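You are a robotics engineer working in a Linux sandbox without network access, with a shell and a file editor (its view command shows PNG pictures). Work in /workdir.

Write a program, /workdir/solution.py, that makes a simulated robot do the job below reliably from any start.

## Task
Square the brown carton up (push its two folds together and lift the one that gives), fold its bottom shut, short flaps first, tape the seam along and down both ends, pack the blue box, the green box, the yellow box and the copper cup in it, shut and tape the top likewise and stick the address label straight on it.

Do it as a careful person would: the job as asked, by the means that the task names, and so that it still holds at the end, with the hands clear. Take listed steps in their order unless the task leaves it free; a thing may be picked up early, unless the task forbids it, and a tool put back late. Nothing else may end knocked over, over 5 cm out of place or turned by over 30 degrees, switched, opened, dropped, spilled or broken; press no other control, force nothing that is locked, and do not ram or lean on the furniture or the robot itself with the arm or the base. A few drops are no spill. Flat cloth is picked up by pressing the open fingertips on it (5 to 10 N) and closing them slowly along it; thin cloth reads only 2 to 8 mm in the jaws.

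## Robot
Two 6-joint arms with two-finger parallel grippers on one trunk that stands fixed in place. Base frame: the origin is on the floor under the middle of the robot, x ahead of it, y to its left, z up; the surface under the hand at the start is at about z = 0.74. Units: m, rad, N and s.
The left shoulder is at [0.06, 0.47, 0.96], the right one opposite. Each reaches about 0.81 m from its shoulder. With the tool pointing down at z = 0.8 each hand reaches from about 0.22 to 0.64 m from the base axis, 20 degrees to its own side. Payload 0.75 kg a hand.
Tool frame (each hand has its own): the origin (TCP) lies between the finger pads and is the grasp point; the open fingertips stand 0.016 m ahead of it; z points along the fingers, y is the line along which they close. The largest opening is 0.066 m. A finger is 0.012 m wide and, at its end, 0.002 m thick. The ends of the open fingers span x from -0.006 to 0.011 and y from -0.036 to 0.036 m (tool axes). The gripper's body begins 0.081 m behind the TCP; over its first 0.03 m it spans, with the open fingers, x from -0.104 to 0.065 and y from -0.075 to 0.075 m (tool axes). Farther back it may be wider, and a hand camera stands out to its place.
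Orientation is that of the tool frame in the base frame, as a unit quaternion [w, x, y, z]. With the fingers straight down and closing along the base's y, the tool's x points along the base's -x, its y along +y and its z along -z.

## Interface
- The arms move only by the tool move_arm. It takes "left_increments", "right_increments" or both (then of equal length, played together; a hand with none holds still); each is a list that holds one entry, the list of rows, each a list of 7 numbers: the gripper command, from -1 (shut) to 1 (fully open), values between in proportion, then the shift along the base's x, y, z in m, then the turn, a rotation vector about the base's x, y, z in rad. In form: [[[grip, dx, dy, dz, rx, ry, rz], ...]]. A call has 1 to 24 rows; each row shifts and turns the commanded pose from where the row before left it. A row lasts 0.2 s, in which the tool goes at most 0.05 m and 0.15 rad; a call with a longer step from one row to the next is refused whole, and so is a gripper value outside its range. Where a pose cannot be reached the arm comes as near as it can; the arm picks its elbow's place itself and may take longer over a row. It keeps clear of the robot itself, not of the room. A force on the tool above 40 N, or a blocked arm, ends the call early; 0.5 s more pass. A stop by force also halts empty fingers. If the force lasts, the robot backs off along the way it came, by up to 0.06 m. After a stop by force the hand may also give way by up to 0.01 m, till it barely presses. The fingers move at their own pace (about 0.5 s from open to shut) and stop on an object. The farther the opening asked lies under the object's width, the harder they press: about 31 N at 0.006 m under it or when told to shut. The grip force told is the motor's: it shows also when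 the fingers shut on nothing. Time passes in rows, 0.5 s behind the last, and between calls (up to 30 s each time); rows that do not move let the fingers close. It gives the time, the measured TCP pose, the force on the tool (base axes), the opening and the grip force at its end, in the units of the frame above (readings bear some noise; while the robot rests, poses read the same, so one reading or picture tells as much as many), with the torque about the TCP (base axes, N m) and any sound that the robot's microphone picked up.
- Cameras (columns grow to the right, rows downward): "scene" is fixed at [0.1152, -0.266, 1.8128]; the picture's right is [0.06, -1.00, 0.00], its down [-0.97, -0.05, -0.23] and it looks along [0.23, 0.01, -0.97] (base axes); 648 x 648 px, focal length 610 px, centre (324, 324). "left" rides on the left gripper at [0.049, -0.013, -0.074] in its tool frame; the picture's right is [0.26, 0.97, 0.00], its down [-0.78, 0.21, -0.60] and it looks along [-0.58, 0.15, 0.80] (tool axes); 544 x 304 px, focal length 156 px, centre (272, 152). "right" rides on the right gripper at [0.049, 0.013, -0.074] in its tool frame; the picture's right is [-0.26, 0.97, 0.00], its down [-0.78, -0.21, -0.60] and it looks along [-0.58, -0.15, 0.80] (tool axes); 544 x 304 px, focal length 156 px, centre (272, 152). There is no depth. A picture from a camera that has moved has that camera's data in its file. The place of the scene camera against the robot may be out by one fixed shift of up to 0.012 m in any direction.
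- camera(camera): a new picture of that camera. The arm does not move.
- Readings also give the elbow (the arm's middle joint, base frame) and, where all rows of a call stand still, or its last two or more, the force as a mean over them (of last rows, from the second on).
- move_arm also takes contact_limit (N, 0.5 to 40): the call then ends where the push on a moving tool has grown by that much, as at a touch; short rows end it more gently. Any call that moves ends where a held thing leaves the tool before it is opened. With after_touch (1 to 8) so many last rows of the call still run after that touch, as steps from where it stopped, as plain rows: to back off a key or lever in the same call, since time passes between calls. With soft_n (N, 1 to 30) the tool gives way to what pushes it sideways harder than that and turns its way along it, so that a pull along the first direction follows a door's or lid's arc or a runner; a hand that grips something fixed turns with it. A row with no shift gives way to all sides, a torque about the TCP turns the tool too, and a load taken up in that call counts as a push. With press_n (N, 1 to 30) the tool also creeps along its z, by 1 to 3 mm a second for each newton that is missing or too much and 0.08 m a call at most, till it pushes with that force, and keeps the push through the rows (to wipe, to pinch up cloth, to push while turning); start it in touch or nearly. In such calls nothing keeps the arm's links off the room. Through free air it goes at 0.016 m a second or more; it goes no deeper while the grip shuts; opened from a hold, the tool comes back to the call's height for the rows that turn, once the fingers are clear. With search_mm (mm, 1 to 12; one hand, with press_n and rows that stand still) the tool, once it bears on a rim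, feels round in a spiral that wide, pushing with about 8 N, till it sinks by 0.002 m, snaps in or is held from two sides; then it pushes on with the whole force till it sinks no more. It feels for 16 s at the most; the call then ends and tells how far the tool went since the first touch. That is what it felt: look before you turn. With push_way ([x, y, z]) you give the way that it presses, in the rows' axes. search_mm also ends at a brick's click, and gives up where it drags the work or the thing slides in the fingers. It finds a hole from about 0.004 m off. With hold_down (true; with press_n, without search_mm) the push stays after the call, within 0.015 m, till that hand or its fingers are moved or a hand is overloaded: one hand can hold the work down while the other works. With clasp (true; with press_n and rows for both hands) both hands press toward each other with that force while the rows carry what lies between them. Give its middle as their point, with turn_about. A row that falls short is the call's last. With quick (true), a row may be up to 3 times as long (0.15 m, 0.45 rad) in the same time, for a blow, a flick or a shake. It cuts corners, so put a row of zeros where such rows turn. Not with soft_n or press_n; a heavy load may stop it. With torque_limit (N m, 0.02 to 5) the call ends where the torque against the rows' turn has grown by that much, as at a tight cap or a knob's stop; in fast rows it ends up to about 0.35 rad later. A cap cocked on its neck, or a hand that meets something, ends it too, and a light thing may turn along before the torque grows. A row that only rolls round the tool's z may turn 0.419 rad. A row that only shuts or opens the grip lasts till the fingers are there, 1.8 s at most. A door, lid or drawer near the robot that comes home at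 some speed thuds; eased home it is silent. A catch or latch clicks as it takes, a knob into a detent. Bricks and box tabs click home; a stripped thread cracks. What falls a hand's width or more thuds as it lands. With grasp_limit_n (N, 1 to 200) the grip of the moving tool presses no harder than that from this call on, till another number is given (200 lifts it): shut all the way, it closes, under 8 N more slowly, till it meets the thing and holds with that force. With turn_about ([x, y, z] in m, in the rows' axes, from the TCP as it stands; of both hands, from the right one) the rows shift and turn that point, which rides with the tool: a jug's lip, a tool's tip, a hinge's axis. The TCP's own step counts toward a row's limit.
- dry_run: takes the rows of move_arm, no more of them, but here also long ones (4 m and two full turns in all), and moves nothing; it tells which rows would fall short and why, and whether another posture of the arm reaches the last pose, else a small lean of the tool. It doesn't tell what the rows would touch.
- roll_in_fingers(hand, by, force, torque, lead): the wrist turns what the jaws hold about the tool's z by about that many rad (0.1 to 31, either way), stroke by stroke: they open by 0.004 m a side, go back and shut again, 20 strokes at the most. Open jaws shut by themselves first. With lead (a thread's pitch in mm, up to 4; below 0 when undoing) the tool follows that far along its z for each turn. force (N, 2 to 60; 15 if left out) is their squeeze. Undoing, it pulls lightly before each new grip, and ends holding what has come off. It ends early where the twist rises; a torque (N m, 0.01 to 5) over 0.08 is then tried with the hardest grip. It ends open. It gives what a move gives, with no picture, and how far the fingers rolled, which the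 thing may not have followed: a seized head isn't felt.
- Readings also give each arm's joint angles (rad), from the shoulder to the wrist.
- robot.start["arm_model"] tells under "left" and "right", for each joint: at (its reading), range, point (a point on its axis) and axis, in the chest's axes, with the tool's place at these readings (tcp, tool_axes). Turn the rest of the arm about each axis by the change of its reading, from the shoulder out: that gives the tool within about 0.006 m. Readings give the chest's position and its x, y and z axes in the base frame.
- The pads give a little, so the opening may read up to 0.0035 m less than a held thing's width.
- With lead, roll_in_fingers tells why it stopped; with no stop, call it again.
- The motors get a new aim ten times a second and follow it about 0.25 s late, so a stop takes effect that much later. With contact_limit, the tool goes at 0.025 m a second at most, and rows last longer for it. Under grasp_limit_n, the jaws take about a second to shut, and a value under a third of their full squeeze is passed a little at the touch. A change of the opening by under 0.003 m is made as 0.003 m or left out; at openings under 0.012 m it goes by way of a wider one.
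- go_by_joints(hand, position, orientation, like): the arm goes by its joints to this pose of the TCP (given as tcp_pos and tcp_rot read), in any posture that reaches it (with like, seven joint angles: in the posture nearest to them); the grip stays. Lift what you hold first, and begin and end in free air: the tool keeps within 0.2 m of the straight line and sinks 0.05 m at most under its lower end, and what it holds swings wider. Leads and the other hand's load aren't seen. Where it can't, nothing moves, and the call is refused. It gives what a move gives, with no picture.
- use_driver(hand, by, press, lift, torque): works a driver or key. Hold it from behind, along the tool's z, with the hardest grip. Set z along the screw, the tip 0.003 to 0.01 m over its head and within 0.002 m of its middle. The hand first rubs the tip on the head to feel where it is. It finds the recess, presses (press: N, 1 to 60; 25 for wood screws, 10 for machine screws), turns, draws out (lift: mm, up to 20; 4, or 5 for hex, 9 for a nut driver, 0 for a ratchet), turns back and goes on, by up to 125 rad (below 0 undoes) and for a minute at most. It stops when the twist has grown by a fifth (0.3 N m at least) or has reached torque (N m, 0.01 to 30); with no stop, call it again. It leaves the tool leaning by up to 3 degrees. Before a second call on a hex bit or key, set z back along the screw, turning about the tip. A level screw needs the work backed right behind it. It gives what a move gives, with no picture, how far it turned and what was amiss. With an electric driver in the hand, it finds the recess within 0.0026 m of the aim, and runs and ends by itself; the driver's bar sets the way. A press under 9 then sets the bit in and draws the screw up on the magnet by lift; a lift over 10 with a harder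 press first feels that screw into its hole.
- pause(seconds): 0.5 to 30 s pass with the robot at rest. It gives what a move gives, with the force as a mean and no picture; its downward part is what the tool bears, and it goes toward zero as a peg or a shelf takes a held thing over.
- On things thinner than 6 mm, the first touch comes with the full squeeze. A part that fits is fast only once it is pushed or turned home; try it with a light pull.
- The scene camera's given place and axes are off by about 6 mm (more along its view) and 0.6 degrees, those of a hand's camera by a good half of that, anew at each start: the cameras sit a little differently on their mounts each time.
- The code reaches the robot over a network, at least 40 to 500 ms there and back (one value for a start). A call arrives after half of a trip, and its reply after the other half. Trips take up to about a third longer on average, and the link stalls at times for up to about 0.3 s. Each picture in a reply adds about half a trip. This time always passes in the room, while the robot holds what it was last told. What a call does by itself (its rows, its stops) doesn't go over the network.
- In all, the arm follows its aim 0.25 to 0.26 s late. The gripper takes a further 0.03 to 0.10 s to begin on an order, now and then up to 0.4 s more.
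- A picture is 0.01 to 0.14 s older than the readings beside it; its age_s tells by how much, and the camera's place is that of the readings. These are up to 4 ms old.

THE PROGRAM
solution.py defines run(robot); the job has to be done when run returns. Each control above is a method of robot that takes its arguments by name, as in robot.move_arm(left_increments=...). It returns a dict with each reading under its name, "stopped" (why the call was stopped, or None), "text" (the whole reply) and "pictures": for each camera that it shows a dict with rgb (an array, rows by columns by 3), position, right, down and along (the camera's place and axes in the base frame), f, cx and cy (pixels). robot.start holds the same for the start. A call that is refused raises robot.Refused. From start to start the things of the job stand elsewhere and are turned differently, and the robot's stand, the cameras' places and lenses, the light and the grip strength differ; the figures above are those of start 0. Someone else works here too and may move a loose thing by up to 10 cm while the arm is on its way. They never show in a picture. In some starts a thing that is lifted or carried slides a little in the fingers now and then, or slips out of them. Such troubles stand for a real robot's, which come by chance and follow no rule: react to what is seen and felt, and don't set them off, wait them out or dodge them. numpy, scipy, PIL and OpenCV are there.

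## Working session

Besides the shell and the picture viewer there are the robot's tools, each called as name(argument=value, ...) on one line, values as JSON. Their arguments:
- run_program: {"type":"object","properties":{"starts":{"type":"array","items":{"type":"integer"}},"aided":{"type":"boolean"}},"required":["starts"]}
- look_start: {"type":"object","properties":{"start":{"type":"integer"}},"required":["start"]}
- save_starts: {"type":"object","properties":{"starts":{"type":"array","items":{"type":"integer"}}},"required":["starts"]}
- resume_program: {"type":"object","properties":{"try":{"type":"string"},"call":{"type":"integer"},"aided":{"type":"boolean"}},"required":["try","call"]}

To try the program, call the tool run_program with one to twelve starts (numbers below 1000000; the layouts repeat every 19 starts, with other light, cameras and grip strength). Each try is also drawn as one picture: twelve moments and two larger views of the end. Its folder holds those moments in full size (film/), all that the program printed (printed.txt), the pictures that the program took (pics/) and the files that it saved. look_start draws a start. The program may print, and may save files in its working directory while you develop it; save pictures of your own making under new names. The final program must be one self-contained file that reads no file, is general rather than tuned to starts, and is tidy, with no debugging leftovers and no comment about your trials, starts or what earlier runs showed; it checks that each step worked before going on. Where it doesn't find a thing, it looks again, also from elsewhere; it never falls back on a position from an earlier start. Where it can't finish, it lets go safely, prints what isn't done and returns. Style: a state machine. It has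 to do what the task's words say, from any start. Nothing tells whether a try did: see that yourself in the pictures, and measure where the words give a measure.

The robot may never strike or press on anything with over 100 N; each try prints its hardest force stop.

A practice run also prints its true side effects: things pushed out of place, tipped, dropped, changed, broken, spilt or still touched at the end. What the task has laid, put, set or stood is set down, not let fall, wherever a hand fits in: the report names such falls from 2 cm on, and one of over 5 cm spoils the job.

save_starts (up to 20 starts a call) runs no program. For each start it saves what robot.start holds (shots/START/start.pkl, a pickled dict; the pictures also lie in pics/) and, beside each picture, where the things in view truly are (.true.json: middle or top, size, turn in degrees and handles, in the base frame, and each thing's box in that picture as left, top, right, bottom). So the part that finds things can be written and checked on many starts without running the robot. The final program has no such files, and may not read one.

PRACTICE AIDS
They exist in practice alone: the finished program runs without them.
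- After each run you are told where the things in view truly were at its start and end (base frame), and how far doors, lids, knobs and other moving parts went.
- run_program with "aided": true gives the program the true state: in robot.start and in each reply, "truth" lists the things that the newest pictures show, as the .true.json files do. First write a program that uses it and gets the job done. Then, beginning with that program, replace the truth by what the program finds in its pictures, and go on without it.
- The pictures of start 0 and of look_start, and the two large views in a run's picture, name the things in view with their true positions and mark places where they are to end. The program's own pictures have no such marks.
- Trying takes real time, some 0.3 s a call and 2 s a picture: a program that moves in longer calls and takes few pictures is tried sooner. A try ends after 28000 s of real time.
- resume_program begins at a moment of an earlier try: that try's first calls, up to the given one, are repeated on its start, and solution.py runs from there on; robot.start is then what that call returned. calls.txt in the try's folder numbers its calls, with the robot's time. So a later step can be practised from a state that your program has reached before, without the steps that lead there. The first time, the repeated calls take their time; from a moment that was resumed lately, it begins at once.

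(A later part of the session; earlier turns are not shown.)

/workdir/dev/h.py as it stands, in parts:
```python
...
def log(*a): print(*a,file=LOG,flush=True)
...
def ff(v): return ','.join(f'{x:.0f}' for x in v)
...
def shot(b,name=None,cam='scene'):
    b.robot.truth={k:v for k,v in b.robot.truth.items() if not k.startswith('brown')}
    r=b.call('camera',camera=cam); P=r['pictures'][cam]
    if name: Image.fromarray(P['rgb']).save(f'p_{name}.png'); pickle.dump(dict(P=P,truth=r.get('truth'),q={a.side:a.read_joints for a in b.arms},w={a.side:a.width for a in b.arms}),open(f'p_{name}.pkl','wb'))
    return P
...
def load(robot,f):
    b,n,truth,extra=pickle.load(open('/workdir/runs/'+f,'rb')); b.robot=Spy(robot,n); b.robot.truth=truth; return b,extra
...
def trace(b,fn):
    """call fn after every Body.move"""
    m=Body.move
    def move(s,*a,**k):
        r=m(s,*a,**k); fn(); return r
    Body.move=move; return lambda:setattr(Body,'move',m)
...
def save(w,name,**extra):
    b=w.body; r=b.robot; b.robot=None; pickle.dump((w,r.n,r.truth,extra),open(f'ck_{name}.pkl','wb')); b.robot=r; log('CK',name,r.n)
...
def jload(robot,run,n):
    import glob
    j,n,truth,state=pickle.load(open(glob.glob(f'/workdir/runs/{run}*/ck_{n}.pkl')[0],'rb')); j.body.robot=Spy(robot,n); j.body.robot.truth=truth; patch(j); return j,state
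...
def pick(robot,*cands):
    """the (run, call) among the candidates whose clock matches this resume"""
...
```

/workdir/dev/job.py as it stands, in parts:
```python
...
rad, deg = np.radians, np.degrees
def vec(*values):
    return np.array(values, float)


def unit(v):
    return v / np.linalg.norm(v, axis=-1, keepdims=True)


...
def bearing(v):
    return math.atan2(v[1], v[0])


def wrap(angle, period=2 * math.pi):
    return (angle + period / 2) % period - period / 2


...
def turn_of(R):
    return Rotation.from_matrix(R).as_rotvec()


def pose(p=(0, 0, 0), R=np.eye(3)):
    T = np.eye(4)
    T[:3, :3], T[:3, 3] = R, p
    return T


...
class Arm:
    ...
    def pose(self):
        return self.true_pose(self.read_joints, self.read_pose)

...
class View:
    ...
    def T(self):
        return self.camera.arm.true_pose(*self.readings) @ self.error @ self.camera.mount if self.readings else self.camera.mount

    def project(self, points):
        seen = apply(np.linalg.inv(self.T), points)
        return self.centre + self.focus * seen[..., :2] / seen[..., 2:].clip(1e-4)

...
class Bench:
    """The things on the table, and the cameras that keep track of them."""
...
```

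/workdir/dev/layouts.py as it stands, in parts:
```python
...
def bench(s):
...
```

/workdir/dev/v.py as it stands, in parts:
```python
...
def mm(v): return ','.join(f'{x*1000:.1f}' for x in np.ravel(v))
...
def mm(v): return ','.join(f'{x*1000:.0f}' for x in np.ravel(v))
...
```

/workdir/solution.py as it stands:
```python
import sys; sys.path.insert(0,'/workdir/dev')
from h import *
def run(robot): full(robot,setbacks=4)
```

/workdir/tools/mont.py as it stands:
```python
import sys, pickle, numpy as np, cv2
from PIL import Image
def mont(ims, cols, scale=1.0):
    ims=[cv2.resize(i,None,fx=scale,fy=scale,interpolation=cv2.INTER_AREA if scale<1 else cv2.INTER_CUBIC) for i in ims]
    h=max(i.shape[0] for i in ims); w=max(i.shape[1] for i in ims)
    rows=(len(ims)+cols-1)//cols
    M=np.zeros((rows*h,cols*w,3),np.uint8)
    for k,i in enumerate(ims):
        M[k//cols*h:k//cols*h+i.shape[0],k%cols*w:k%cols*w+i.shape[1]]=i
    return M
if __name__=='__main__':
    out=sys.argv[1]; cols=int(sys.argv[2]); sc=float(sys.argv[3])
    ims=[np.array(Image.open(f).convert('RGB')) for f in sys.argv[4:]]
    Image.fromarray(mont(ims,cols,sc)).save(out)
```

run_program(starts=[58,61,63,64,65,73,66,68], aided=true)

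```text
start 58: the program ran to its end; ended at 2360 s after 1693 calls; force stops 0; side effects: blue box was let fall 3 cm into its place; picture: runs/134_start58/film.png
truly, at the start (base frame, m): brown carton middle [0.391, -0.144, 0.742], turned -94.0 degrees; blue box middle [0.536, 0.044, 0.756], turned 167.0 degrees; brown carton inside top [0.346, -0.14, 0.818], turned -94.0 degrees; green box middle [0.357, 0.03, 0.754], turned -36.0 degrees; yellow box middle [0.37, 0.273, 0.752], turned 140.0 degrees; copper cup middle [0.389, 0.16, 0.761], turned -117.0 degrees; address label middle [0.531, 0.205, 0.815], turned -77.0 degrees; brown carton back wall middle [0.38, -0.293, 0.751], turned to 178.0 degrees (shut 90.0, open 0.0); brown carton back bottom flap middle [0.291, -0.286, 0.751], turned to 0.0 degrees (shut 90.0, open 0.0); brown carton left wall middle [0.393, -0.109, 0.748], turned to 2.0 degrees (shut 90.0, open 0.0); brown carton front bottom flap middle [0.302, -0.137, 0.742], turned to 0.0 degrees (shut 90.0, open 0.0); brown carton left bottom flap middle [0.309, -0.102, 0.748], turned to 0.0 degrees (shut 90.0, open 0.0); brown carton right wall middle [0.377, -0.328, 0.744], turned to 2.0 degrees (shut 90.0, open 0.0); brown carton back top flap middle [0.468, -0.3, 0.751], turned to 0.0 degrees (shut 90.0, open 0.0); brown carton right bottom flap middle [0.292, -0.322, 0.744], turned to -0.0 degrees (shut 90.0, open 0.0); brown carton front top flap middle [0.479, -0.15, 0.742], turned to 0.0 degrees (shut 90.0, open 0.0)
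truly, at the end (base frame, m): brown carton middle [0.436, -0.122, 0.792], turned -37.0 degrees; address label middle [0.403, -0.166, 0.845], turned -127.0 degrees
truly, parts that move: brown carton back wall turns from 90 (shut) to 0 (open) degrees: 178 at the start, 45 to 178 on the way, 91.7 at the end; brown carton back bottom flap turns from 90 (shut) to 0 (open) degrees: 0 at the start, -7.2 to 90.4 on the way, 90 at the end; brown carton left wall turns from 90 (shut) to 0 (open) degrees: 2 at the start, 2 to 135 on the way, 88.3 at the end; brown carton front bottom flap turns from 90 (shut) to 0 (open) degrees: 0 at the start, -1.3 to 90.3 on the way, 90.1 at the end; brown carton left bottom flap turns from 90 (shut) to 0 (open) degrees: 0 at the start, 0 to 151.1 on the way, 89.7 at the end; brown carton right wall turns from 90 (shut) to 0 (open) degrees: 2 at the start, 2 to 135 on the way, 88.3 at the end; brown carton back top flap turns from 90 (shut) to 0 (open) degrees: 0 at the start, -2.9 to 90.3 on the way, 90.1 at the end; brown carton right bottom flap turns from 90 (shut) to 0 (open) degrees: -0 at the start, -0 to 150.8 on the way, 89.7 at the end

start 61: the program ran to its end; ended at 1626 s after 913 calls; force stops 3, the hardest at 40 N; side effects: none; picture: runs/134_start61/film.png
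truly, at the start (base frame, m): brown carton middle [0.329, -0.165, 0.742], turned -85.0 degrees; blue box middle [0.546, -0.085, 0.756], turned -82.0 degrees; brown carton inside top [0.285, -0.169, 0.818], turned -85.0 degrees; green box middle [0.438, 0.057, 0.754], turned 76.0 degrees; yellow box middle [0.325, 0.272, 0.752], turned 68.0 degrees; copper cup middle [0.283, 0.028, 0.761], turned -85.0 degrees; address label middle [0.563, 0.154, 0.815], turned -69.0 degrees; brown carton back top flap middle [0.43, -0.307, 0.751], turned to 0.0 degrees (shut 90.0, open 0.0); red tape gun middle [0.419, -0.48, 0.769], turned 0.0 degrees; brown carton back wall middle [0.342, -0.315, 0.751], turned to 178.0 degrees (shut 90.0, open 0.0); brown carton front top flap middle [0.418, -0.158, 0.742], turned to 0.0 degrees (shut 90.0, open 0.0); brown carton back bottom flap middle [0.253, -0.322, 0.751], turned to 0.0 degrees (shut 90.0, open 0.0); brown carton left top flap middle [0.411, -0.123, 0.748], turned to 0.0 degrees (shut 90.0, open 0.0); brown carton left wall middle [0.326, -0.13, 0.748], turned to 2.0 degrees (shut 90.0, open 0.0); leaflet middle [0.745, -0.157, 0.873], turned -84.0 degrees; brown carton front bottom flap middle [0.241, -0.173, 0.742], turned to 0.0 degrees (shut 90.0, open 0.0)
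truly, at the end (base frame, m): brown carton middle [0.335, -0.2, 0.866], turned -63.0 degrees; blue box middle [0.271, 0.156, 0.756], turned -60.0 degrees; brown carton inside top [0.404, -0.165, 0.911], turned -63.0 degrees; green box middle [0.248, 0.348, 0.754], turned -90.0 degrees; yellow box middle [0.325, 0.272, 0.752], turned 68.0 degrees; copper cup middle [0.419, 0.323, 0.761], turned -91.0 degrees; address label middle [0.563, 0.154, 0.815], turned -69.0 degrees; red tape gun middle [0.418, -0.454, 0.769], turned 15.0 degrees
truly, parts that move: brown carton back top flap turns from 90 (shut) to 0 (open) degrees: 0 at the start, -0.1 to 6.7 on the way, 6.7 at the end; brown carton back wall turns from 90 (shut) to 0 (open) degrees: 178 at the start, 45 to 178 on the way, 91.9 at the end; brown carton front top flap turns from 90 (shut) to 0 (open) degrees: 0 at the start, -1 to 9.3 on the way, -0.8 at the end; brown carton back bottom flap turns from 90 (shut) to 0 (open) degrees: 0 at the start, -4.5 to 90.3 on the way, 90.1 at the end; brown carton left top flap turns from 90 (shut) to 0 (open) degrees: 0 at the start, 0 to 1.3 on the way, 1.3 at the end; brown carton left wall turns from 90 (shut) to 0 (open) degrees: 2 at the start, 2 to 135 on the way, 88.1 at the end; brown carton front bottom flap turns from 90 (shut) to 0 (open) degrees: 0 at the start, -0.9 to 90.3 on the way, 90 at the end; brown carton left bottom flap turns from 90 (shut) to 0 (open) degrees: 0 at the start, 0 to 151.3 on the way, 89.8 at the end

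start 63: the program ran to its end; ended at 1057 s after 638 calls; force stops 1, the hardest at 41 N; side effects: none; picture: runs/134_start63/film.png
truly, at the start (base frame, m): brown carton middle [0.404, -0.076, 0.742], turned -85.0 degrees; blue box middle [0.508, 0.161, 0.756], turned -2.0 degrees; brown carton inside top [0.359, -0.08, 0.818], turned -85.0 degrees; green box middle [0.279, 0.096, 0.754], turned -139.0 degrees; yellow box middle [0.394, 0.172, 0.752], turned 152.0 degrees; copper cup middle [0.222, 0.193, 0.761], turned -90.0 degrees; address label middle [0.4, 0.306, 0.815], turned -93.0 degrees; brown carton left bottom flap middle [0.316, -0.048, 0.748], turned to 0.0 degrees (shut 90.0, open 0.0); brown carton front bottom flap middle [0.315, -0.084, 0.742], turned to 0.0 degrees (shut 90.0, open 0.0); brown carton left wall middle [0.401, -0.041, 0.748], turned to 2.0 degrees (shut 90.0, open 0.0); brown carton back bottom flap middle [0.328, -0.233, 0.751], turned to 0.0 degrees (shut 90.0, open 0.0); brown carton back wall middle [0.416, -0.225, 0.751], turned to 178.0 degrees (shut 90.0, open 0.0); brown carton left top flap middle [0.486, -0.034, 0.748], turned to 0.0 degrees (shut 90.0, open 0.0); brown carton front top flap middle [0.492, -0.069, 0.742], turned to 0.0 degrees (shut 90.0, open 0.0); label feeder middle [0.426, 0.305, 0.777], turned -93.0 degrees; brown carton back top flap middle [0.505, -0.218, 0.751], turned to 0.0 degrees (shut 90.0, open 0.0)
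truly, at the end (base frame, m): brown carton middle [0.303, -0.208, 0.866], turned -65.0 degrees; blue box middle [0.508, 0.161, 0.756], turned -2.0 degrees; brown carton inside top [0.373, -0.176, 0.911], turned -65.0 degrees; green box middle [0.556, 0.274, 0.754], turned 180.0 degrees; yellow box middle [0.291, 0.277, 0.752], turned 0.0 degrees; copper cup middle [0.222, 0.193, 0.761], turned -90.0 degrees; address label middle [0.4, 0.306, 0.815], turned -93.0 degrees; red tape gun middle [0.379, -0.437, 0.769], turned -9.0 degrees; brown carton right bottom flap middle [0.407, -0.245, 0.913], turned to 89.8 degrees (shut 90.0, open 0.0); brown carton right wall middle [0.421, -0.28, 0.866], turned to 87.4 degrees (shut 90.0, open 0.0)
truly, parts that move: brown carton left bottom flap turns from 90 (shut) to 0 (open) degrees: 0 at the start, 0 to 151.7 on the way, 89.8 at the end; brown carton front bottom flap turns from 90 (shut) to 0 (open) degrees: 0 at the start, -1 to 90.3 on the way, 90.1 at the end; brown carton left wall turns from 90 (shut) to 0 (open) degrees: 2 at the start, 2 to 135 on the way, 87.4 at the end; brown carton back bottom flap turns from 90 (shut) to 0 (open) degrees: 0 at the start, -6.5 to 90.3 on the way, 90.1 at the end; brown carton back wall turns from 90 (shut) to 0 (open) degrees: 178 at the start, 45 to 178 on the way, 92.6 at the end; brown carton left top flap turns from 90 (shut) to 0 (open) degrees: 0 at the start, 0 to 1.1 on the way, 1.1 at the end; brown carton front top flap turns from 90 (shut) to 0 (open) degrees: 0 at the start, -1 to 7.1 on the way, -1 at the end; brown carton back top flap turns from 90 (shut) to 0 (open) degrees: 0 at the start, 0 to 6.9 on the way, 6.9 at the end

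start 64: the program ran to its end; ended at 1561 s after 966 calls; force stops 5, the hardest at 45 N; side effects: none; picture: runs/134_start64/film.png
truly, at the start (base frame, m): brown carton middle [0.378, -0.188, 0.742], turned -98.0 degrees; blue box middle [0.615, -0.047, 0.756], turned -94.0 degrees; brown carton inside top [0.334, -0.182, 0.818], turned -98.0 degrees; green box middle [0.524, 0.226, 0.754], turned 71.0 degrees; yellow box middle [0.277, 0.112, 0.752], turned -110.0 degrees; copper cup middle [0.335, 0.193, 0.761], turned 165.0 degrees; address label middle [0.414, 0.024, 0.815], turned -56.0 degrees; label feeder middle [0.435, 0.039, 0.777], turned -56.0 degrees; brown carton left bottom flap middle [0.299, -0.141, 0.748], turned to 0.0 degrees (shut 90.0, open 0.0); brown carton left wall middle [0.384, -0.153, 0.748], turned to 2.0 degrees (shut 90.0, open 0.0); brown carton front bottom flap middle [0.291, -0.175, 0.742], turned to 0.0 degrees (shut 90.0, open 0.0); brown carton left top flap middle [0.468, -0.165, 0.748], turned to 0.0 degrees (shut 90.0, open 0.0); brown carton back bottom flap middle [0.269, -0.324, 0.751], turned to 0.0 degrees (shut 90.0, open 0.0); brown carton front top flap middle [0.466, -0.201, 0.742], turned to 0.0 degrees (shut 90.0, open 0.0); brown carton back wall middle [0.357, -0.336, 0.751], turned to 178.0 degrees (shut 90.0, open 0.0); brown carton back top flap middle [0.445, -0.349, 0.751], turned to 0.0 degrees (shut 90.0, open 0.0)
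truly, at the end (base frame, m): brown carton middle [0.257, -0.271, 0.866], turned -46.0 degrees; blue box middle [0.335, 0.282, 0.756], turned -180.0 degrees; brown carton inside top [0.312, -0.218, 0.911], turned -46.0 degrees; green box middle [0.524, 0.226, 0.754], turned 71.0 degrees; yellow box middle [0.277, 0.112, 0.752], turned -110.0 degrees; copper cup middle [0.335, 0.193, 0.761], turned 165.0 degrees; address label middle [0.414, 0.025, 0.815], turned -57.0 degrees; brown carton front bottom flap middle [0.285, -0.245, 0.917], turned to 90.1 degrees (shut 90.0, open 0.0); brown carton right bottom flap middle [0.365, -0.271, 0.913], turned to 89.8 degrees (shut 90.0, open 0.0); brown carton right wall middle [0.392, -0.299, 0.866], turned to 88.8 degrees (shut 90.0, open 0.0); red tape gun middle [0.441, -0.574, 0.769], turned -32.0 degrees; brown carton back bottom flap middle [0.342, -0.193, 0.917], turned to 90.1 degrees (shut 90.0, open 0.0); brown carton left bottom flap middle [0.261, -0.166, 0.913], turned to 89.8 degrees (shut 90.0, open 0.0)
truly, parts that move: brown carton left bottom flap turns from 90 (shut) to 0 (open) degrees: 0 at the start, 0 to 150.8 on the way, 89.8 at the end; brown carton left wall turns from 90 (shut) to 0 (open) degrees: 2 at the start, 2 to 135 on the way, 88.8 at the end; brown carton front bottom flap turns from 90 (shut) to 0 (open) degrees: 0 at the start, 0 to 90.3 on the way, 90.1 at the end; brown carton left top flap turns from 90 (shut) to 0 (open) degrees: 0 at the start, -1.2 to 2.6 on the way, 1.3 at the end; brown carton back bottom flap turns from 90 (shut) to 0 (open) degrees: 0 at the start, -6.4 to 90.4 on the way, 90.1 at the end; brown carton front top flap turns from 90 (shut) to 0 (open) degrees: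 0 at the start, -1 to 8.4 on the way, 1.6 at the end; brown carton back wall turns from 90 (shut) to 0 (open) degrees: 178 at the start, 45 to 178 on the way, 91.2 at the end; brown carton back top flap turns from 90 (shut) to 0 (open) degrees: 0 at the start, 0 to 13.1 on the way, 4.6 at the end

start 65: the program ran to its end; ended at 1164 s after 746 calls; force stops 0; side effects: none; picture: runs/134_start65/film.png
truly, at the start (base frame, m): brown carton middle [0.37, -0.125, 0.742], turned -90.0 degrees; blue box middle [0.53, 0.05, 0.756], turned -163.0 degrees; brown carton inside top [0.325, -0.125, 0.818], turned -90.0 degrees; green box middle [0.344, 0.05, 0.754], turned -70.0 degrees; yellow box middle [0.251, 0.037, 0.752], turned 107.0 degrees; copper cup middle [0.315, 0.197, 0.761], turned -57.0 degrees; address label middle [0.47, 0.185, 0.815], turned -90.0 degrees; brown carton back wall middle [0.37, -0.275, 0.751], turned to 178.0 degrees (shut 90.0, open 0.0); brown carton left wall middle [0.37, -0.09, 0.748], turned to 2.0 degrees (shut 90.0, open 0.0); brown carton back top flap middle [0.459, -0.275, 0.751], turned to 0.0 degrees (shut 90.0, open 0.0); brown carton front top flap middle [0.459, -0.125, 0.742], turned to 0.0 degrees (shut 90.0, open 0.0); brown carton left top flap middle [0.455, -0.09, 0.748], turned to 0.0 degrees (shut 90.0, open 0.0); brown carton back bottom flap middle [0.281, -0.275, 0.751], turned to 0.0 degrees (shut 90.0, open 0.0); brown carton front bottom flap middle [0.281, -0.125, 0.742], turned to 0.0 degrees (shut 90.0, open 0.0); brown carton left bottom flap middle [0.285, -0.09, 0.748], turned to 0.0 degrees (shut 90.0, open 0.0); label feeder middle [0.496, 0.185, 0.777], turned -90.0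 degrees
truly, at the end (base frame, m): brown carton middle [0.609, -0.057, 0.89], turned -60.0 degrees; blue box middle [0.346, 0.305, 0.756], turned -180.0 degrees; green box middle [0.458, 0.353, 0.754], turned -59.0 degrees; yellow box middle [0.219, 0.108, 0.752], turned 108.0 degrees; copper cup middle [0.536, 0.046, 0.761], turned -62.0 degrees; address label middle [0.47, 0.185, 0.815], turned -90.0 degrees; red tape gun middle [0.406, -0.514, 0.769], turned 1.0 degrees
truly, parts that move: brown carton back wall turns from 90 (shut) to 0 (open) degrees: 178 at the start, 45 to 178 on the way, 92.5 at the end; brown carton left wall turns from 90 (shut) to 0 (open) degrees: 2 at the start, 2 to 135 on the way, 87.5 at the end; brown carton back top flap turns from 90 (shut) to 0 (open) degrees: 0 at the start, -0.1 to 3.7 on the way, 1.9 at the end; brown carton front top flap turns from 90 (shut) to 0 (open) degrees: 0 at the start, -0.8 to 4.5 on the way, 1.1 at the end; brown carton left top flap turns from 90 (shut) to 0 (open) degrees: 0 at the start, 0 to 0.6 on the way, 0.6 at the end; brown carton back bottom flap turns from 90 (shut) to 0 (open) degrees: 0 at the start, -7 to 90.3 on the way, 90.1 at the end; brown carton front bottom flap turns from 90 (shut) to 0 (open) degrees: 0 at the start, -0.8 to 90.3 on the way, 90.1 at the end; brown carton left bottom flap turns from 90 (shut) to 0 (open) degrees: 0 at the start, 0 to 151.2 on the way, 89.8 at the end

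start 73: the program ran to its end; ended at 1352 s after 782 calls; force stops 1, the hardest at 40 N; side effects: none; picture: runs/134_start73/film.png
truly, at the start (base frame, m): blue box middle [0.597, -0.031, 0.756], turned -68.0 degrees; brown carton inside top [0.491, -0.229, 0.818], turned -99.0 degrees; green box middle [0.387, 0.153, 0.754], turned 134.0 degrees; yellow box middle [0.431, -0.036, 0.752], turned -155.0 degrees; copper cup middle [0.341, 0.011, 0.761], turned -29.0 degrees; address label middle [0.577, 0.134, 0.815], turned -88.0 degrees; brown carton back bottom flap middle [0.425, -0.371, 0.751], turned to 0.0 degrees (shut 90.0, open 0.0); brown carton back wall middle [0.513, -0.384, 0.751], turned to 178.0 degrees (shut 90.0, open 0.0); brown carton right bottom flap middle [0.424, -0.406, 0.744], turned to -0.0 degrees (shut 90.0, open 0.0); brown carton right wall middle [0.508, -0.419, 0.744], turned to 2.0 degrees (shut 90.0, open 0.0); brown carton back top flap middle [0.601, -0.397, 0.751], turned to 0.0 degrees (shut 90.0, open 0.0); brown carton front bottom flap middle [0.448, -0.222, 0.742], turned to 0.0 degrees (shut 90.0, open 0.0); brown carton right top flap middle [0.592, -0.431, 0.744], turned to -0.0 degrees (shut 90.0, open 0.0); brown carton left bottom flap middle [0.457, -0.188, 0.748], turned to 0.0 degrees (shut 90.0, open 0.0); brown carton left wall middle [0.541, -0.201, 0.748], turned to 2.0 degrees (shut 90.0, open 0.0); label feeder middle [0.603, 0.135, 0.777], turned -88.0 degrees
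truly, at the end (base frame, m): brown carton middle [0.428, -0.135, 0.895], turned -32.0 degrees; blue box middle [0.553, 0.28, 0.756], turned -179.0 degrees; brown carton inside top [0.451, -0.097, 0.819], turned -32.0 degrees; green box middle [0.387, 0.153, 0.754], turned 134.0 degrees; copper cup middle [0.336, 0.281, 0.761], turned -41.0 degrees; address label middle [0.577, 0.134, 0.815], turned -88.0 degrees; brown carton front bottom flap middle [0.454, -0.092, 0.857], turned to 90.1 degrees (shut 90.0, open 0.0); brown carton left bottom flap middle [0.392, -0.058, 0.82], turned to 89.8 degrees (shut 90.0, open 0.0); brown carton left wall middle [0.335, -0.078, 0.818], turned to 88.2 degrees (shut 90.0, open 0.0); brown carton back bottom flap middle [0.458, -0.095, 0.78], turned to 90.0 degrees (shut 90.0, open 0.0); brown carton right bottom flap middle [0.517, -0.136, 0.818], turned to 89.8 degrees (shut 90.0, open 0.0); brown carton front top flap middle [0.381, -0.211, 0.894], turned to 1.5 degrees (shut 90.0, open 0.0); brown carton left top flap middle [0.291, -0.15, 0.818], turned to 1.4 degrees (shut 90.0, open 0.0); brown carton back wall middle [0.432, -0.138, 0.742], turned to 91.8 degrees (shut 90.0, open 0.0); brown carton right wall middle [0.525, -0.195, 0.819], turned to 88.2 degrees (shut 90.0, open 0.0); brown carton back top flap middle [0.385, -0.213, 0.743], turned to 1.2 degrees (shut 90.0, open 0.0)
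truly, parts that move: brown carton back bottom flap turns from 90 (shut) to 0 (open) degrees: 0 at the start, -6.2 to 90.3 on the way, 90 at the end; brown carton back wall turns from 90 (shut) to 0 (open) degrees: 178 at the start, 45 to 178 on the way, 91.8 at the end; brown carton right bottom flap turns from 90 (shut) to 0 (open) degrees: -0 at the start, -0 to 150.9 on the way, 89.8 at the end; brown carton right wall turns from 90 (shut) to 0 (open) degrees: 2 at the start, 2 to 135 on the way, 88.2 at the end; brown carton back top flap turns from 90 (shut) to 0 (open) degrees: 0 at the start, -0.8 to 6.1 on the way, 1.2 at the end; brown carton front bottom flap turns from 90 (shut) to 0 (open) degrees: 0 at the start, -0.9 to 90.3 on the way, 90.1 at the end; brown carton right top flap turns from 90 (shut) to 0 (open) degrees: -0 at the start, -0 to 2.6 on the way, 1.5 at the end; brown carton left bottom flap turns from 90 (shut) to 0 (open) degrees: 0 at the start, 0 to 151.3 on the way, 89.8 at the end

start 66: the program ran to its end; ended at 491 s after 395 calls; force stops 0; side effects: none; picture: runs/134_start66/film.png
truly, at the start (base frame, m): brown carton middle [0.333, -0.102, 0.742], turned -105.0 degrees; blue box middle [0.419, 0.099, 0.756], turned 110.0 degrees; brown carton inside top [0.29, -0.091, 0.818], turned -105.0 degrees; green box middle [0.287, 0.105, 0.754], turned -121.0 degrees; yellow box middle [0.427, 0.227, 0.752], turned 97.0 degrees; copper cup middle [0.31, 0.212, 0.761], turned -137.0 degrees; address label middle [0.541, 0.191, 0.815], turned -101.0 degrees; brown carton left wall middle [0.342, -0.068, 0.748], turned to 2.0 degrees (shut 90.0, open 0.0); label feeder middle [0.566, 0.186, 0.777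], turned -101.0 degrees; brown carton back wall middle [0.295, -0.247, 0.751], turned to 178.0 degrees (shut 90.0, open 0.0); brown carton left top flap middle [0.424, -0.089, 0.748], turned to 0.0 degrees (shut 90.0, open 0.0); brown carton left bottom flap middle [0.26, -0.047, 0.748], turned to 0.0 degrees (shut 90.0, open 0.0); brown carton front top flap middle [0.419, -0.124, 0.742], turned to 0.0 degrees (shut 90.0, open 0.0); brown carton front bottom flap middle [0.247, -0.08, 0.742], turned to 0.0 degrees (shut 90.0, open 0.0); brown carton back top flap middle [0.381, -0.269, 0.751], turned to 0.0 degrees (shut 90.0, open 0.0); brown carton back bottom flap middle [0.209, -0.225, 0.751], turned to 0.0 degrees (shut 90.0, open 0.0)
truly, at the end (base frame, m): brown carton middle [0.346, -0.093, 0.742], turned -106.0 degrees; blue box middle [0.431, 0.351, 0.756], turned 90.0 degrees; brown carton inside top [0.303, -0.081, 0.818], turned -106.0 degrees; green box middle [0.337, 0.329, 0.754], turned 179.0 degrees; yellow box middle [0.427, 0.227, 0.752], turned 97.0 degrees; copper cup middle [0.31, 0.212, 0.761], turned -137.0 degrees; address label middle [0.541, 0.191, 0.815], turned -101.0 degrees; brown carton left wall middle [0.356, -0.059, 0.748], turned to 2.0 degrees (shut 90.0, open 0.0); brown carton back wall middle [0.304, -0.237, 0.751], turned to 178.0 degrees (shut 90.0, open 0.0); brown carton left top flap middle [0.438, -0.083, 0.748], turned to 0.0 degrees (shut 90.0, open 0.0); brown carton left bottom flap middle [0.275, -0.036, 0.749], turned to -0.9 degrees (shut 90.0, open 0.0); brown carton back top flap middle [0.389, -0.262, 0.751], turned to 0.2 degrees (shut 90.0, open 0.0); brown carton back bottom flap middle [0.219, -0.212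, 0.751], turned to 0.3 degrees (shut 90.0, open 0.0); brown carton front top flap middle [0.431, -0.118, 0.742], turned to 0.2 degrees (shut 90.0, open 0.0); brown carton front bottom flap middle [0.261, -0.068, 0.743], turned to 1.2 degrees (shut 90.0, open 0.0); red tape gun middle [0.369, -0.511, 0.769], turned 7.0 degrees
truly, parts that move: brown carton left wall turns from 90 (shut) to 0 (open) degrees: 2 at the start, 2 to 5.6 on the way, 2 at the end; brown carton back wall turns from 90 (shut) to 0 (open) degrees: 178 at the start, 174.4 to 178 on the way, 178 at the end; brown carton left top flap turns from 90 (shut) to 0 (open) degrees: 0 at the start, 0 to 0 on the way, 0 at the end; brown carton left bottom flap turns from 90 (shut) to 0 (open) degrees: 0 at the start, -1 to 0 on the way, -0.9 at the end; brown carton front top flap turns from 90 (shut) to 0 (open) degrees: 0 at the start, 0 to 0.4 on the way, 0.2 at the end; brown carton front bottom flap turns from 90 (shut) to 0 (open) degrees: 0 at the start, 0 to 1.4 on the way, 1.2 at the end; brown carton back top flap turns from 90 (shut) to 0 (open) degrees: 0 at the start, 0 to 0.2 on the way, 0.2 at the end; brown carton back bottom flap turns from 90 (shut) to 0 (open) degrees: 0 at the start, -0.1 to 7 on the way, 0.3 at the end

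start 68: the program ran to its end; ended at 2672 s after 1603 calls; force stops 4, the hardest at 40 N; side effects: spares carton left top is still touched; spares carton right top is still touched; blue box was let fall 3 cm into its place; picture: runs/134_start68/film.png
truly, at the start (base frame, m): brown carton middle [0.329, -0.091, 0.742], turned -60.0 degrees; blue box middle [0.467, 0.103, 0.756], turned 11.0 degrees; brown carton inside top [0.291, -0.113, 0.818], turned -60.0 degrees; green box middle [0.312, 0.284, 0.754], turned 156.0 degrees; yellow box middle [0.325, 0.145, 0.752], turned 127.0 degrees; copper cup middle [0.24, 0.16, 0.761], turned -77.0 degrees; address label middle [0.443, 0.242, 0.815], turned -108.0 degrees; label feeder middle [0.468, 0.234, 0.777], turned -108.0 degrees; brown carton left wall middle [0.312, -0.061, 0.748], turned to 2.0 degrees (shut 90.0, open 0.0); brown carton left bottom flap middle [0.238, -0.103, 0.748], turned to 0.0 degrees (shut 90.0, open 0.0); brown carton front bottom flap middle [0.252, -0.135, 0.742], turned to 0.0 degrees (shut 90.0, open 0.0); brown carton left top flap middle [0.385, -0.018, 0.748], turned to 0.0 degrees (shut 90.0, open 0.0); brown carton front top flap middle [0.406, -0.047, 0.742], turned to 0.0 degrees (shut 90.0, open 0.0); brown carton back wall middle [0.404, -0.221, 0.751], turned to 178.0 degrees (shut 90.0, open 0.0); brown carton back bottom flap middle [0.327, -0.265, 0.751], turned to 0.0 degrees (shut 90.0, open 0.0); brown carton back top flap middle [0.481, -0.176, 0.751], turned to 0.0 degrees (shut 90.0, open 0.0)
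truly, at the end (base frame, m): brown carton middle [0.437, -0.118, 0.792], turned -43.0 degrees; blue box middle [0.416, -0.185, 0.763], turned -145.0 degrees; brown carton inside top [0.385, -0.174, 0.748], turned -43.0 degrees; green box middle [0.368, -0.129, 0.764], turned 47.0 degrees; yellow box middle [0.464, -0.207, 0.759], turned -150.0 degrees; copper cup middle [0.413, -0.137, 0.79], turned -60.0 degrees; address label middle [0.44, 0.254, 0.815], turned -113.0 degrees; brown carton left top flap middle [0.307, -0.101, 0.878], turned to 2.3 degrees (shut 90.0, open 0.0); brown carton right top flap middle [0.469, -0.251, 0.878], turned to 2.3 degrees (shut 90.0, open 0.0); brown carton left wall middle [0.305, -0.1, 0.793], turned to 87.4 degrees (shut 90.0, open 0.0); brown carton right wall middle [0.469, -0.252, 0.793], turned to 87.4 degrees (shut 90.0, open 0.0); brown carton left bottom flap middle [0.334, -0.125, 0.746], turned to 89.7 degrees (shut 90.0, open 0.0); brown carton back top flap middle [0.34, -0.232, 0.882], turned to 4.4 degrees (shut 90.0, open 0.0); brown carton front top flap middle [0.438, -0.117, 0.881], turned to -1.2 degrees (shut 90.0, open 0.0); brown carton right bottom flap middle [0.44, -0.228, 0.746], turned to 89.7 degrees (shut 90.0, open 0.0); brown carton back wall middle [0.338, -0.235, 0.793], turned to 92.6 degrees (shut 90.0, open 0.0)
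truly, parts that move: brown carton left wall turns from 90 (shut) to 0 (open) degrees: 2 at the start, 2 to 135 on the way, 87.4 at the end; brown carton left bottom flap turns from 90 (shut) to 0 (open) degrees: 0 at the start, -0.5 to 152.9 on the way, 89.7 at the end; brown carton front bottom flap turns from 90 (shut) to 0 (open) degrees: 0 at the start, -3.8 to 90.3 on the way, 89.7 at the end; brown carton left top flap turns from 90 (shut) to 0 (open) degrees: 0 at the start, -0.6 to 2.5 on the way, 2.3 at the end; brown carton front top flap turns from 90 (shut) to 0 (open) degrees: 0 at the start, -8 to 6.6 on the way, -1.2 at the end; brown carton back wall turns from 90 (shut) to 0 (open) degrees: 178 at the start, 45 to 178 on the way, 92.6 at the end; brown carton back bottom flap turns from 90 (shut) to 0 (open) degrees: 0 at the start, -7.3 to 90.3 on the way, 89.7 at the end; brown carton back top flap turns from 90 (shut) to 0 (open) degrees: 0 at the start, 0 to 7.1 on the way, 4.4 at the end
```

```bash
cd /workdir; tools/sm 8 | sed 's/the force on the tool passed its limit at//; s/(the readings.*//; s/ cart(.*//' | cut -c1-170
```

```text
== 134_start58
survey:0 
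  SETBACK 96 the yellow box is not to be seen ['survey', 'survey']
survey:99 
  refused 197 go_by_joints it found no way there; nothing moved
  SETBACK 202 the yellow box is not to be seen ['survey', 'survey']
survey:205 square:296 fold_short:445 fold_long:528 fetch_gun:624 tape:643 return_gun:747 check_tape:765 pack:788 fold_short:1229 fold_long:1296 fetch_gun:1383 tape:1398 r
1691 END done
real 1364 s
== 134_start61
survey:0 square:99 
  ! 210 move_arm stopped in row 3 (left hand):  40 N 
  SETBACK 210 a move was stopped ['square', 'g', 'raise_walls', 'go']
  ! 214 move_arm stopped in row 4 (left hand):  40 N 
square:218 fold_short:283 fold_long:359 fetch_gun:456 tape:469 return_gun:577 check_tape:594 fold_long:612 fetch_gun:626 tape:639 return_gun:764 check_tape:780 pack:799 
  ! 891 move_arm stopped in row 5 (right hand):  40 N (the reading []
  SETBACK 891 a move was stopped ['pack', 'bring', 'lay_on_side', 'g', 'clasp_and_lead', 'go']
pack:899 
  SETBACK 907 the carton is not to be seen ['pack', 'refresh', 'refresh']
pack:910 
  SETBACK 911 the carton is not to be seen ['pack', 'refresh', 'refresh']
912 END pack
real 990 s
== 134_start63
survey:0 square:88 fold_short:254 fold_long:331 fetch_gun:426 tape:439 return_gun:539 check_tape:556 pack:572 
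  ! 610 move_arm stopped in row 3 (right hand):  41 N (the reading []
  SETBACK 610 a move was stopped ['pack', 'bring', 'lay_on_side', 'g', 'clasp_and_lead', 'go']
pack:618 
  SETBACK 628 the carton is not to be seen ['pack', 'refresh', 'refresh']
pack:631 
  SETBACK 632 the carton is not to be seen ['pack', 'refresh', 'refresh']
pack:635 
  SETBACK 636 the carton is not to be seen ['pack', 'refresh', 'refresh']
637 END pack
real 647 s
== 134_start64
survey:0 square:99 
  ! 209 move_arm stopped in row 2 (left hand):  40 N 
  SETBACK 209 a move was stopped ['square', 'g', 'raise_walls', 'go']
  ! 213 move_arm stopped in row 4 (left hand):  40 N 
square:217 
  ! 421 move_arm stopped in row 2 (left hand):  40 N 
  SETBACK 421 a move was stopped ['square', 'g', 'raise_walls', 'go']
  ! 425 move_arm stopped in row 4 (left hand):  40 N 
square:429 fold_short:503 fold_long:672 fetch_gun:757 tape:770 return_gun:869 check_tape:887 pack:905 
  ! 948 move_arm stopped in row 1 (right hand):  45 N (the reading []
  SETBACK 948 a move was stopped ['pack', 'bring', 'lay_on_side', 'g', 'clasp_and_lead', 'go']
pack:956 
  SETBACK 964 there is no room to turn the carton over ['pack', 'bring', 'lay_on_side']
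965 END pack
real 996 s
== 134_start65
survey:0 square:95 
  SETBACK 170 the yellow box is not between the fingers ['square', 'store_one', '<genexpr>', 'transfer', 'g', 'take', 'check_hold']
square:176 
  SETBACK 189 the yellow box is not where it was ['square', 'store_one', '<genexpr>', 'transfer', 'g', 'take', 'look_closely']
square:195 fold_short:289 fold_long:366 fetch_gun:460 tape:475 return_gun:608 check_tape:625 pack:649 
  SETBACK 740 the carton is not to be seen ['pack', 'refresh', 'refresh']
pack:743 
  SETBACK 744 the carton is not to be seen ['pack', 'refresh', 'refresh']
745 END pack
real 748 s
== 134_start66
survey:0 square:97 
  SETBACK 208 the folds do not give ['square', 'g', 'raise_walls', 'crack_open']
square:216 
  SETBACK 273 the folds do not give ['square', 'g', 'raise_walls', 'crack_open']
square:281 
  SETBACK 334 the folds do not give ['square', 'g', 'raise_walls', 'crack_open']
square:342 
  SETBACK 393 the folds do not give ['square', 'g', 'raise_walls', 'crack_open']
394 END square
real 331 s
== 134_start68
survey:0 square:90 
  ! 261 move_arm stopped in row 3 (left hand):  40 N 
  SETBACK 261 a move was stopped ['square', 'g', 'raise_walls', 'go']
square:270 
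    271 ['heard: thud']
fold_short:463 fold_long:564 fetch_gun:653 tape:666 return_gun:772 check_tape:790 fold_long:810 fetch_gun:824 tape:839 return_gun:943 check_tape:961 pack:979 fold_short:1
  ! 1525 move_arm stopped in row 5 (left hand):  40 N 
  SETBACK 1525 a move was stopped ['fold_short', 'fold_short_flaps', 'go']
fold_short:1534 
  ! 1563 move_arm stopped in row 5 (left hand):  40 N 
  SETBACK 1563 a move was stopped ['fold_short', 'fold_short_flaps', 'go']
fold_short:1572 
  ! 1601 move_arm stopped in row 5 (left hand):  40 N 
  SETBACK 1601 a move was stopped ['fold_short', 'fold_short_flaps', 'go']
1602 END fold_short
real 1481 s
== 134_start73
survey:0 square:91 fold_short:337 
  ! 405 move_arm stopped in row 1 (right hand): the arm was blocked (hand on something outside); the comman []
fold_long:411 fetch_gun:508 tape:524 return_gun:632 check_tape:652 pack:672 
  refused 685 go_by_joints it found no way there; nothing moved
  ! 712 move_arm stopped in row 1 (left hand):  40 N 
  SETBACK 712 a move was stopped ['pack', 'bring', 'lay_on_side', 'g', 'clasp_and_lead', 'go']
pack:721 
  SETBACK 740 the flap is not between the fingers ['pack', 'bring', 'g', 'pinch_and_lead']
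pack:745 
  SETBACK 760 the flap is not between the fingers ['pack', 'bring', 'g', 'pinch_and_lead']
pack:766 
  SETBACK 779 the flap is not between the fingers ['pack', 'bring', 'g', 'pinch_and_lead']
780 END pack
real 908 s
```

```bash
cd /workdir; cat > /tmp/t.py <<'E'
from v import *
ims=[]
for run,n in (('134_start61',891),('134_start63',610),('134_start64',948),('134_start73',712)):
    j,_,truth,last=pickle.load(open(f'/workdir/runs/{run}/ck_sb{n}.pkl','rb')); w=j.bench; b=j.body; c=truth['brown carton']
    v=last[-1][0]; u=v.project(vec(*c['centre'])).astype(int)
    im=Image.open(f'/workdir/runs/{run}/p_sb{n}.png').crop((u[0]-150,u[1]-140,u[0]+150,u[1]+120)); im.save(f'/tmp/c{n}.png'); ims.append(f'/tmp/c{n}.png')
    print(run,'model',mm(w.carton.T[:3,3]),'%.0f'%deg(bearing(w.carton.T[:3,0])),'truth',c['centre'],c['yaw'],c['tilt'],'gap %.0f'%(1000*np.linalg.norm(b.left.tip-b.right.tip)))
    for a in b.arms: print('  ',a.side,mm(a.tip),'z',a.pose[:3,2],'F',a.force,'q',deg(a.read_joints).round())
E
tools/py /tmp/t.py; python3 tools/mont.py view/a.png 4 1.1 /tmp/c891.png /tmp/c610.png /tmp/c948.png /tmp/c712.png; grep -h 'clasp\|seen' runs/134_start63/log.txt | tail -6 | cut -c1-120; grep  'clasp\|seen\|pinch' runs/134_start65/log.txt | tail -6 | cut -c1-120
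```

```text
134_start61 model 373,-214,866 -39 truth [0.336, -0.2, 0.867] -63.0 90 gap 235
   left 340,-63,875 z [-0.11 -0.99  0.01] F [ 7.9 -6.6 -6.6] q [ 45.  49.  95. -53. -70. 122.]
   right 445,-272,899 z [-0.46  0.73 -0.5 ] F [12.8 -0.8 -3.3] q [ 4. 38. 84. 50. 94. 61.]
134_start63 model 359,-182,866 -41 truth [0.304, -0.207, 0.866] -67.0 91 gap 236
   left 309,-79,888 z [-0.1  -0.99 -0.02] F [ 5.1 -4.8 -5.2] q [ 52.  44.  99. -53. -66. 113.]
   right 418,-287,909 z [-0.4   0.76 -0.52] F [ 9.8 -2.1  2.3] q [ 1. 30. 95. 52. 92. 54.]
134_start64 model 362,-221,866 -35 truth [0.304, -0.225, 0.9] -46.0 106 gap 241
   left 307,-67,845 z [ 0.25 -0.97  0.  ] F [-0.1  0.4  0.1] q [ 60.  47. 109. -20. -66.  96.]
   right 483,-222,899 z [-0.5   0.57 -0.64] F [3.3 0.8 2.6] q [14. 47. 60. 42. 98. 51.]
134_start73 model 375,-224,866 -42 truth [0.47, -0.088, 0.896] -51.0 179 gap 218
   left 331,-73,911 z [ 0.34 -0.91 -0.23] F [-1.6  1.6  2.5] q [ 58.  30. 109. -14. -35.  62.]
   right 499,-211,898 z [-0.3   0.75 -0.59] F [-5.  -2.2  1.5] q [10. 41. 74. 56. 83. 32.]
    628 seen C(359,-182) y-41 r0 a87/87 s90,90,0,0 l90,90,0,2 [kb90 kt7 fb90 lb90 rb90] err cart(6,-32;24)
  SETBACK 628 the carton is not to be seen ['pack', 'refresh', 'refresh']
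    632 seen C(359,-182) y-41 r0 a87/87 s90,90,0,0 l90,90,0,2 [rb90] err cart(6,-32;24)
  SETBACK 632 the carton is not to be seen ['pack', 'refresh', 'refresh']
    636 seen C(359,-182) y-41 r0 a87/87 s90,90,0,0 l90,90,0,2 [rb90] err cart(6,-32;24)
  SETBACK 636 the carton is not to be seen ['pack', 'refresh', 'refresh']
    682 seen C(366,-212) y-36 r0 a87/88 s90,90,0,0 l90,90,-1,5 [kb90 fb90 lb90 rb90] err cart(-5,-5;-0)
  > 682 clasp_and_lead
    740 seen C(430,-170) y-55 r-90 a87/88 s90,90,0,0 l90,90,-1,5 [kb90 fb90 lb90 rb90] err cart(-179,-113;5)
  SETBACK 740 the carton is not to be seen ['pack', 'refresh', 'refresh']
    744 seen C(430,-170) y-55 r-90 a87/[] s90,90,0,0 l90,90,-1,5 [] err cart(-179,-113;5)
  SETBACK 744 the carton is not to be seen ['pack', 'refresh', 'refresh']
```

View /workdir/view/a.png

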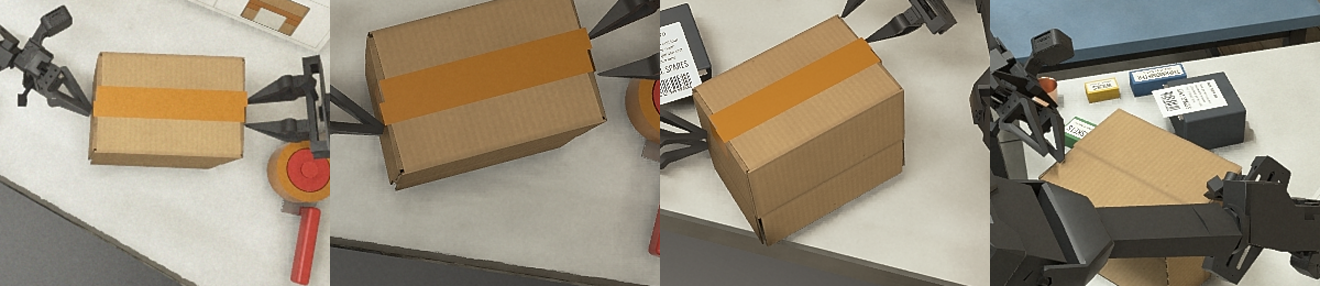

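```bash
cd /workdir; ls runs/064*/ | head -20; grep -l "clasp=True" runs/*/solution.py dev/*.py 2>/dev/null | head; for f in $(grep -l "clasp=True" runs/*/solution.py 2>/dev/null| tail -1); do grep -n -B6 -A6 "clasp=True" $f | cut -c1-220; done; grep -c clasp runs/06[4-9]*/calls.txt
```

```text
calls.txt
film
film.png
log.txt
p_b.pkl
p_b.png
p_b0.pkl
p_b0.png
pics
printed.txt
solution.py
runs/031_start6/solution.py
runs/032_start6/solution.py
14-        Q,m=best(h,[H(h,C+Z*.18,-45,.04),H(h,C,-45,0)]+[H(h,C+Z*.1,be,0) for be in range(-45,46,15)]); b.log(h,m,Q[0])
15-        jq(b,h,Q[0])
16-    mv(b,**{h:H(h,C,-45,.02) for h in SH},fix=2); see(b,'s0'); b.ck('a')
17-    mv(b,**{h:H(h,C,-45,-.001) for h in SH},v=.005); st(b,'left'); st(b,'right')
18-    def rows(L,**k):
19-        mid=(b.pose('left')[0]-b.pose('right')[0])/2
20:        r=b.call('move_arm',left_increments=[L],right_increments=[L],clasp=True,press_n=6,turn_about=list(map(float,mid)),**k)
21-        b.log([l for l in r['text'].split('\n') if not l.startswith(('left_','right_','chest','clock','right joints','left joints','stops so'))]); rebase(b,'left','right'); st(b,'left'); st(b,'right')
22-    row=lambda d=(0,0,0),r=(0,0,0):[G(.056),*map(float,d),*map(float,r)]
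23-    rows([row()]*5+[row(Z*.01)]*9); see(b,'s1')
24-    rows([row(-v*.003,-u*rad(90/20))]*20); see(b,'s2'); b.ck('b')
25-    b.log({n[13:]:t['centre'] for n,t in b.truth.items() if 'carton' in n})
runs/064_start6/calls.txt:0
runs/065_start6/calls.txt:0
runs/066_start6/calls.txt:0
runs/067_start6/calls.txt:0
runs/068_start6/calls.txt:0
runs/069_start6/calls.txt:0
```

```bash
cd /workdir; cut -c1-260 runs/032_start6/log.txt | tail -14; grep -n "press_n\|clasp" runs/064*/solution.py runs/065*/solution.py | cut -c1-200
```

```text
right 0.3725889639076063 [-0.2331  0.376   1.7642  1.2768  1.6814  0.1586]
151 s0 c[0.426, -0.205, 0.742] yaw-78.0 tilt0 fbf=1 ftf=0 kbf=0 ktf=0 kw=88 lbf=-0 ltf=-0 lw=92 rbf=0 rtf=0
CK a 151
152  l p 403,-76,840 e 2,0,1 F -8,14,6 w 56  
152  r p 458,-334,834 e 4,-4,-5 F 6,-5,-4 w 56  
[]
153  l p 410,-79,891 e 0,0,0 F 1,5,-10 w 56  
153  r p 464,-333,922 e 0,0,0 F 8,-11,-4 w 56  
154 s1 c[0.436, -0.203, 0.812] yaw-78.0 tilt9 ftf=0 kbf=0 kw=99 lbf=-0 ltf=-0 lw=81 rbf=0 rtf=0 rw=81
[]
155  l p 376,-127,918 e 0,0,0 F -8,10,4 w 56  
155  r p 409,-299,918 e 0,0,0 F -7,1,2 w 56  
156 s2 c[0.372, -0.125, 0.742] yaw-76.0 tilt0 fbf=1 ftf=1 kbf=0 ktf=0 kw=121 lbf=-0 ltf=-0 lw=59 rbf=0
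CK b 156
runs/064_start6/solution.py:10:        P=[plan_clasp(b.arms,c,g,Solids(env)) for g in goals]; log([round(p[0],2) for p in P]); sc,path,plan=max(P,key=lambda p:p[0])
runs/064_start6/solution.py:12:        try: clasp_and_carry(b,path,plan,Solids(env)+c.boxes(),lambda:shot(b,nm+'0'))
runs/065_start6/solution.py:10:        P=[plan_clasp(b.arms,c,g,Solids(env)) for g in goals]; log([round(p[0],2) for p in P]); sc,path,plan=max(P,key=lambda p:p[0])
runs/065_start6/solution.py:17:        try: clasp_and_carry(b,path,plan,Solids(env)+c.boxes(),lambda:shot(b,nm+'0'))
```

```bash
cd /workdir; cat >> dev/h.py <<'E'

def clasp_trace(j,pics=()):
    """per move, for each hand: tip in the true carton's frame (along, across, up), error and force along the axis (+ = squeezed)"""
    b=j.body; w=j.bench; cl=J.clasp_and_lead
    def traced(bench,plan,goal):
        k=[0]
        log('goal',mm(goal[:2,3]),'%.0f'%deg(bearing(goal[:3,0])),'n',len(plan[b.left].poses),*[f'{a.side[0]} z%s'%ff(100*(bench.carton.T[:3,:3].T@plan[a].poses[1][:3,2])) for a in b.arms])
        def fn():
            T=b.robot.truth; ax=unit(b.left.tip-b.right.tip); c=T['brown carton']; o=[]
            for a in b.arms:
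                e=a.pose[:3,3]-a.aim[:3,3]; s=-a.sign; ea=e@ax*s; fa=a.force@ax*s
                o.append(f"{a.side[0]} e{ea*1e3:.0f}/{1e3*np.linalg.norm(e-ax*(e@ax)):.0f} ld{1e3*a.lead[:3]@ax*s:.0f}/{1e3*np.linalg.norm(a.lead[:3]-ax*(a.lead[:3]@ax)):.0f} F{fa:.0f}/{np.linalg.norm(a.force-ax*(a.force@ax)):.0f} r{deg(np.linalg.norm(turn_of(a.pose[:3,:3]@a.aim[:3,:3].T))):.0f}")
            mid=(b.left.tip+b.right.tip)/2
            log(k[0],b.robot.n,*o,'gap %.0f'%(1e3*np.linalg.norm(b.left.tip-b.right.tip)),'d %.0f'%(1e3*np.linalg.norm(mid-vec(*c['centre']))),'y%.0f/%.0f t%s'%(c['yaw'],wrap(deg(bearing(ax))+90,180)-90,c['tilt']))
            if k[0] in pics: shot(b,f'k{k[0]}')
            k[0]+=1
        cf=Bench.confirm
        def confirm(s,t): cf(s,t); trace(b,fn)
        Bench.confirm=confirm
        try: cl(bench,plan,goal)
        except Setback as e: log('SETBACK',e)
        shot(b,'after'); raise SystemExit
    J.clasp_and_lead=traced
def until_exit(j,s):
    try:
        for _ in range(6): s=getattr(j,s)()
    except SystemExit: pass
E
cat > solution.py <<'E'
import sys; sys.path.insert(0,'/workdir/dev')
from h import *
def run(robot):
    j,s=jload(robot,*pick(robot,('134_start63',572),('134_start65',649)))
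    clasp_trace(j); until_exit(j,s)
E
grep -n "^6[0-9][0-9] pack" runs/134_start65/log.txt
```

```text
71:649 pack
74:676 pack
```

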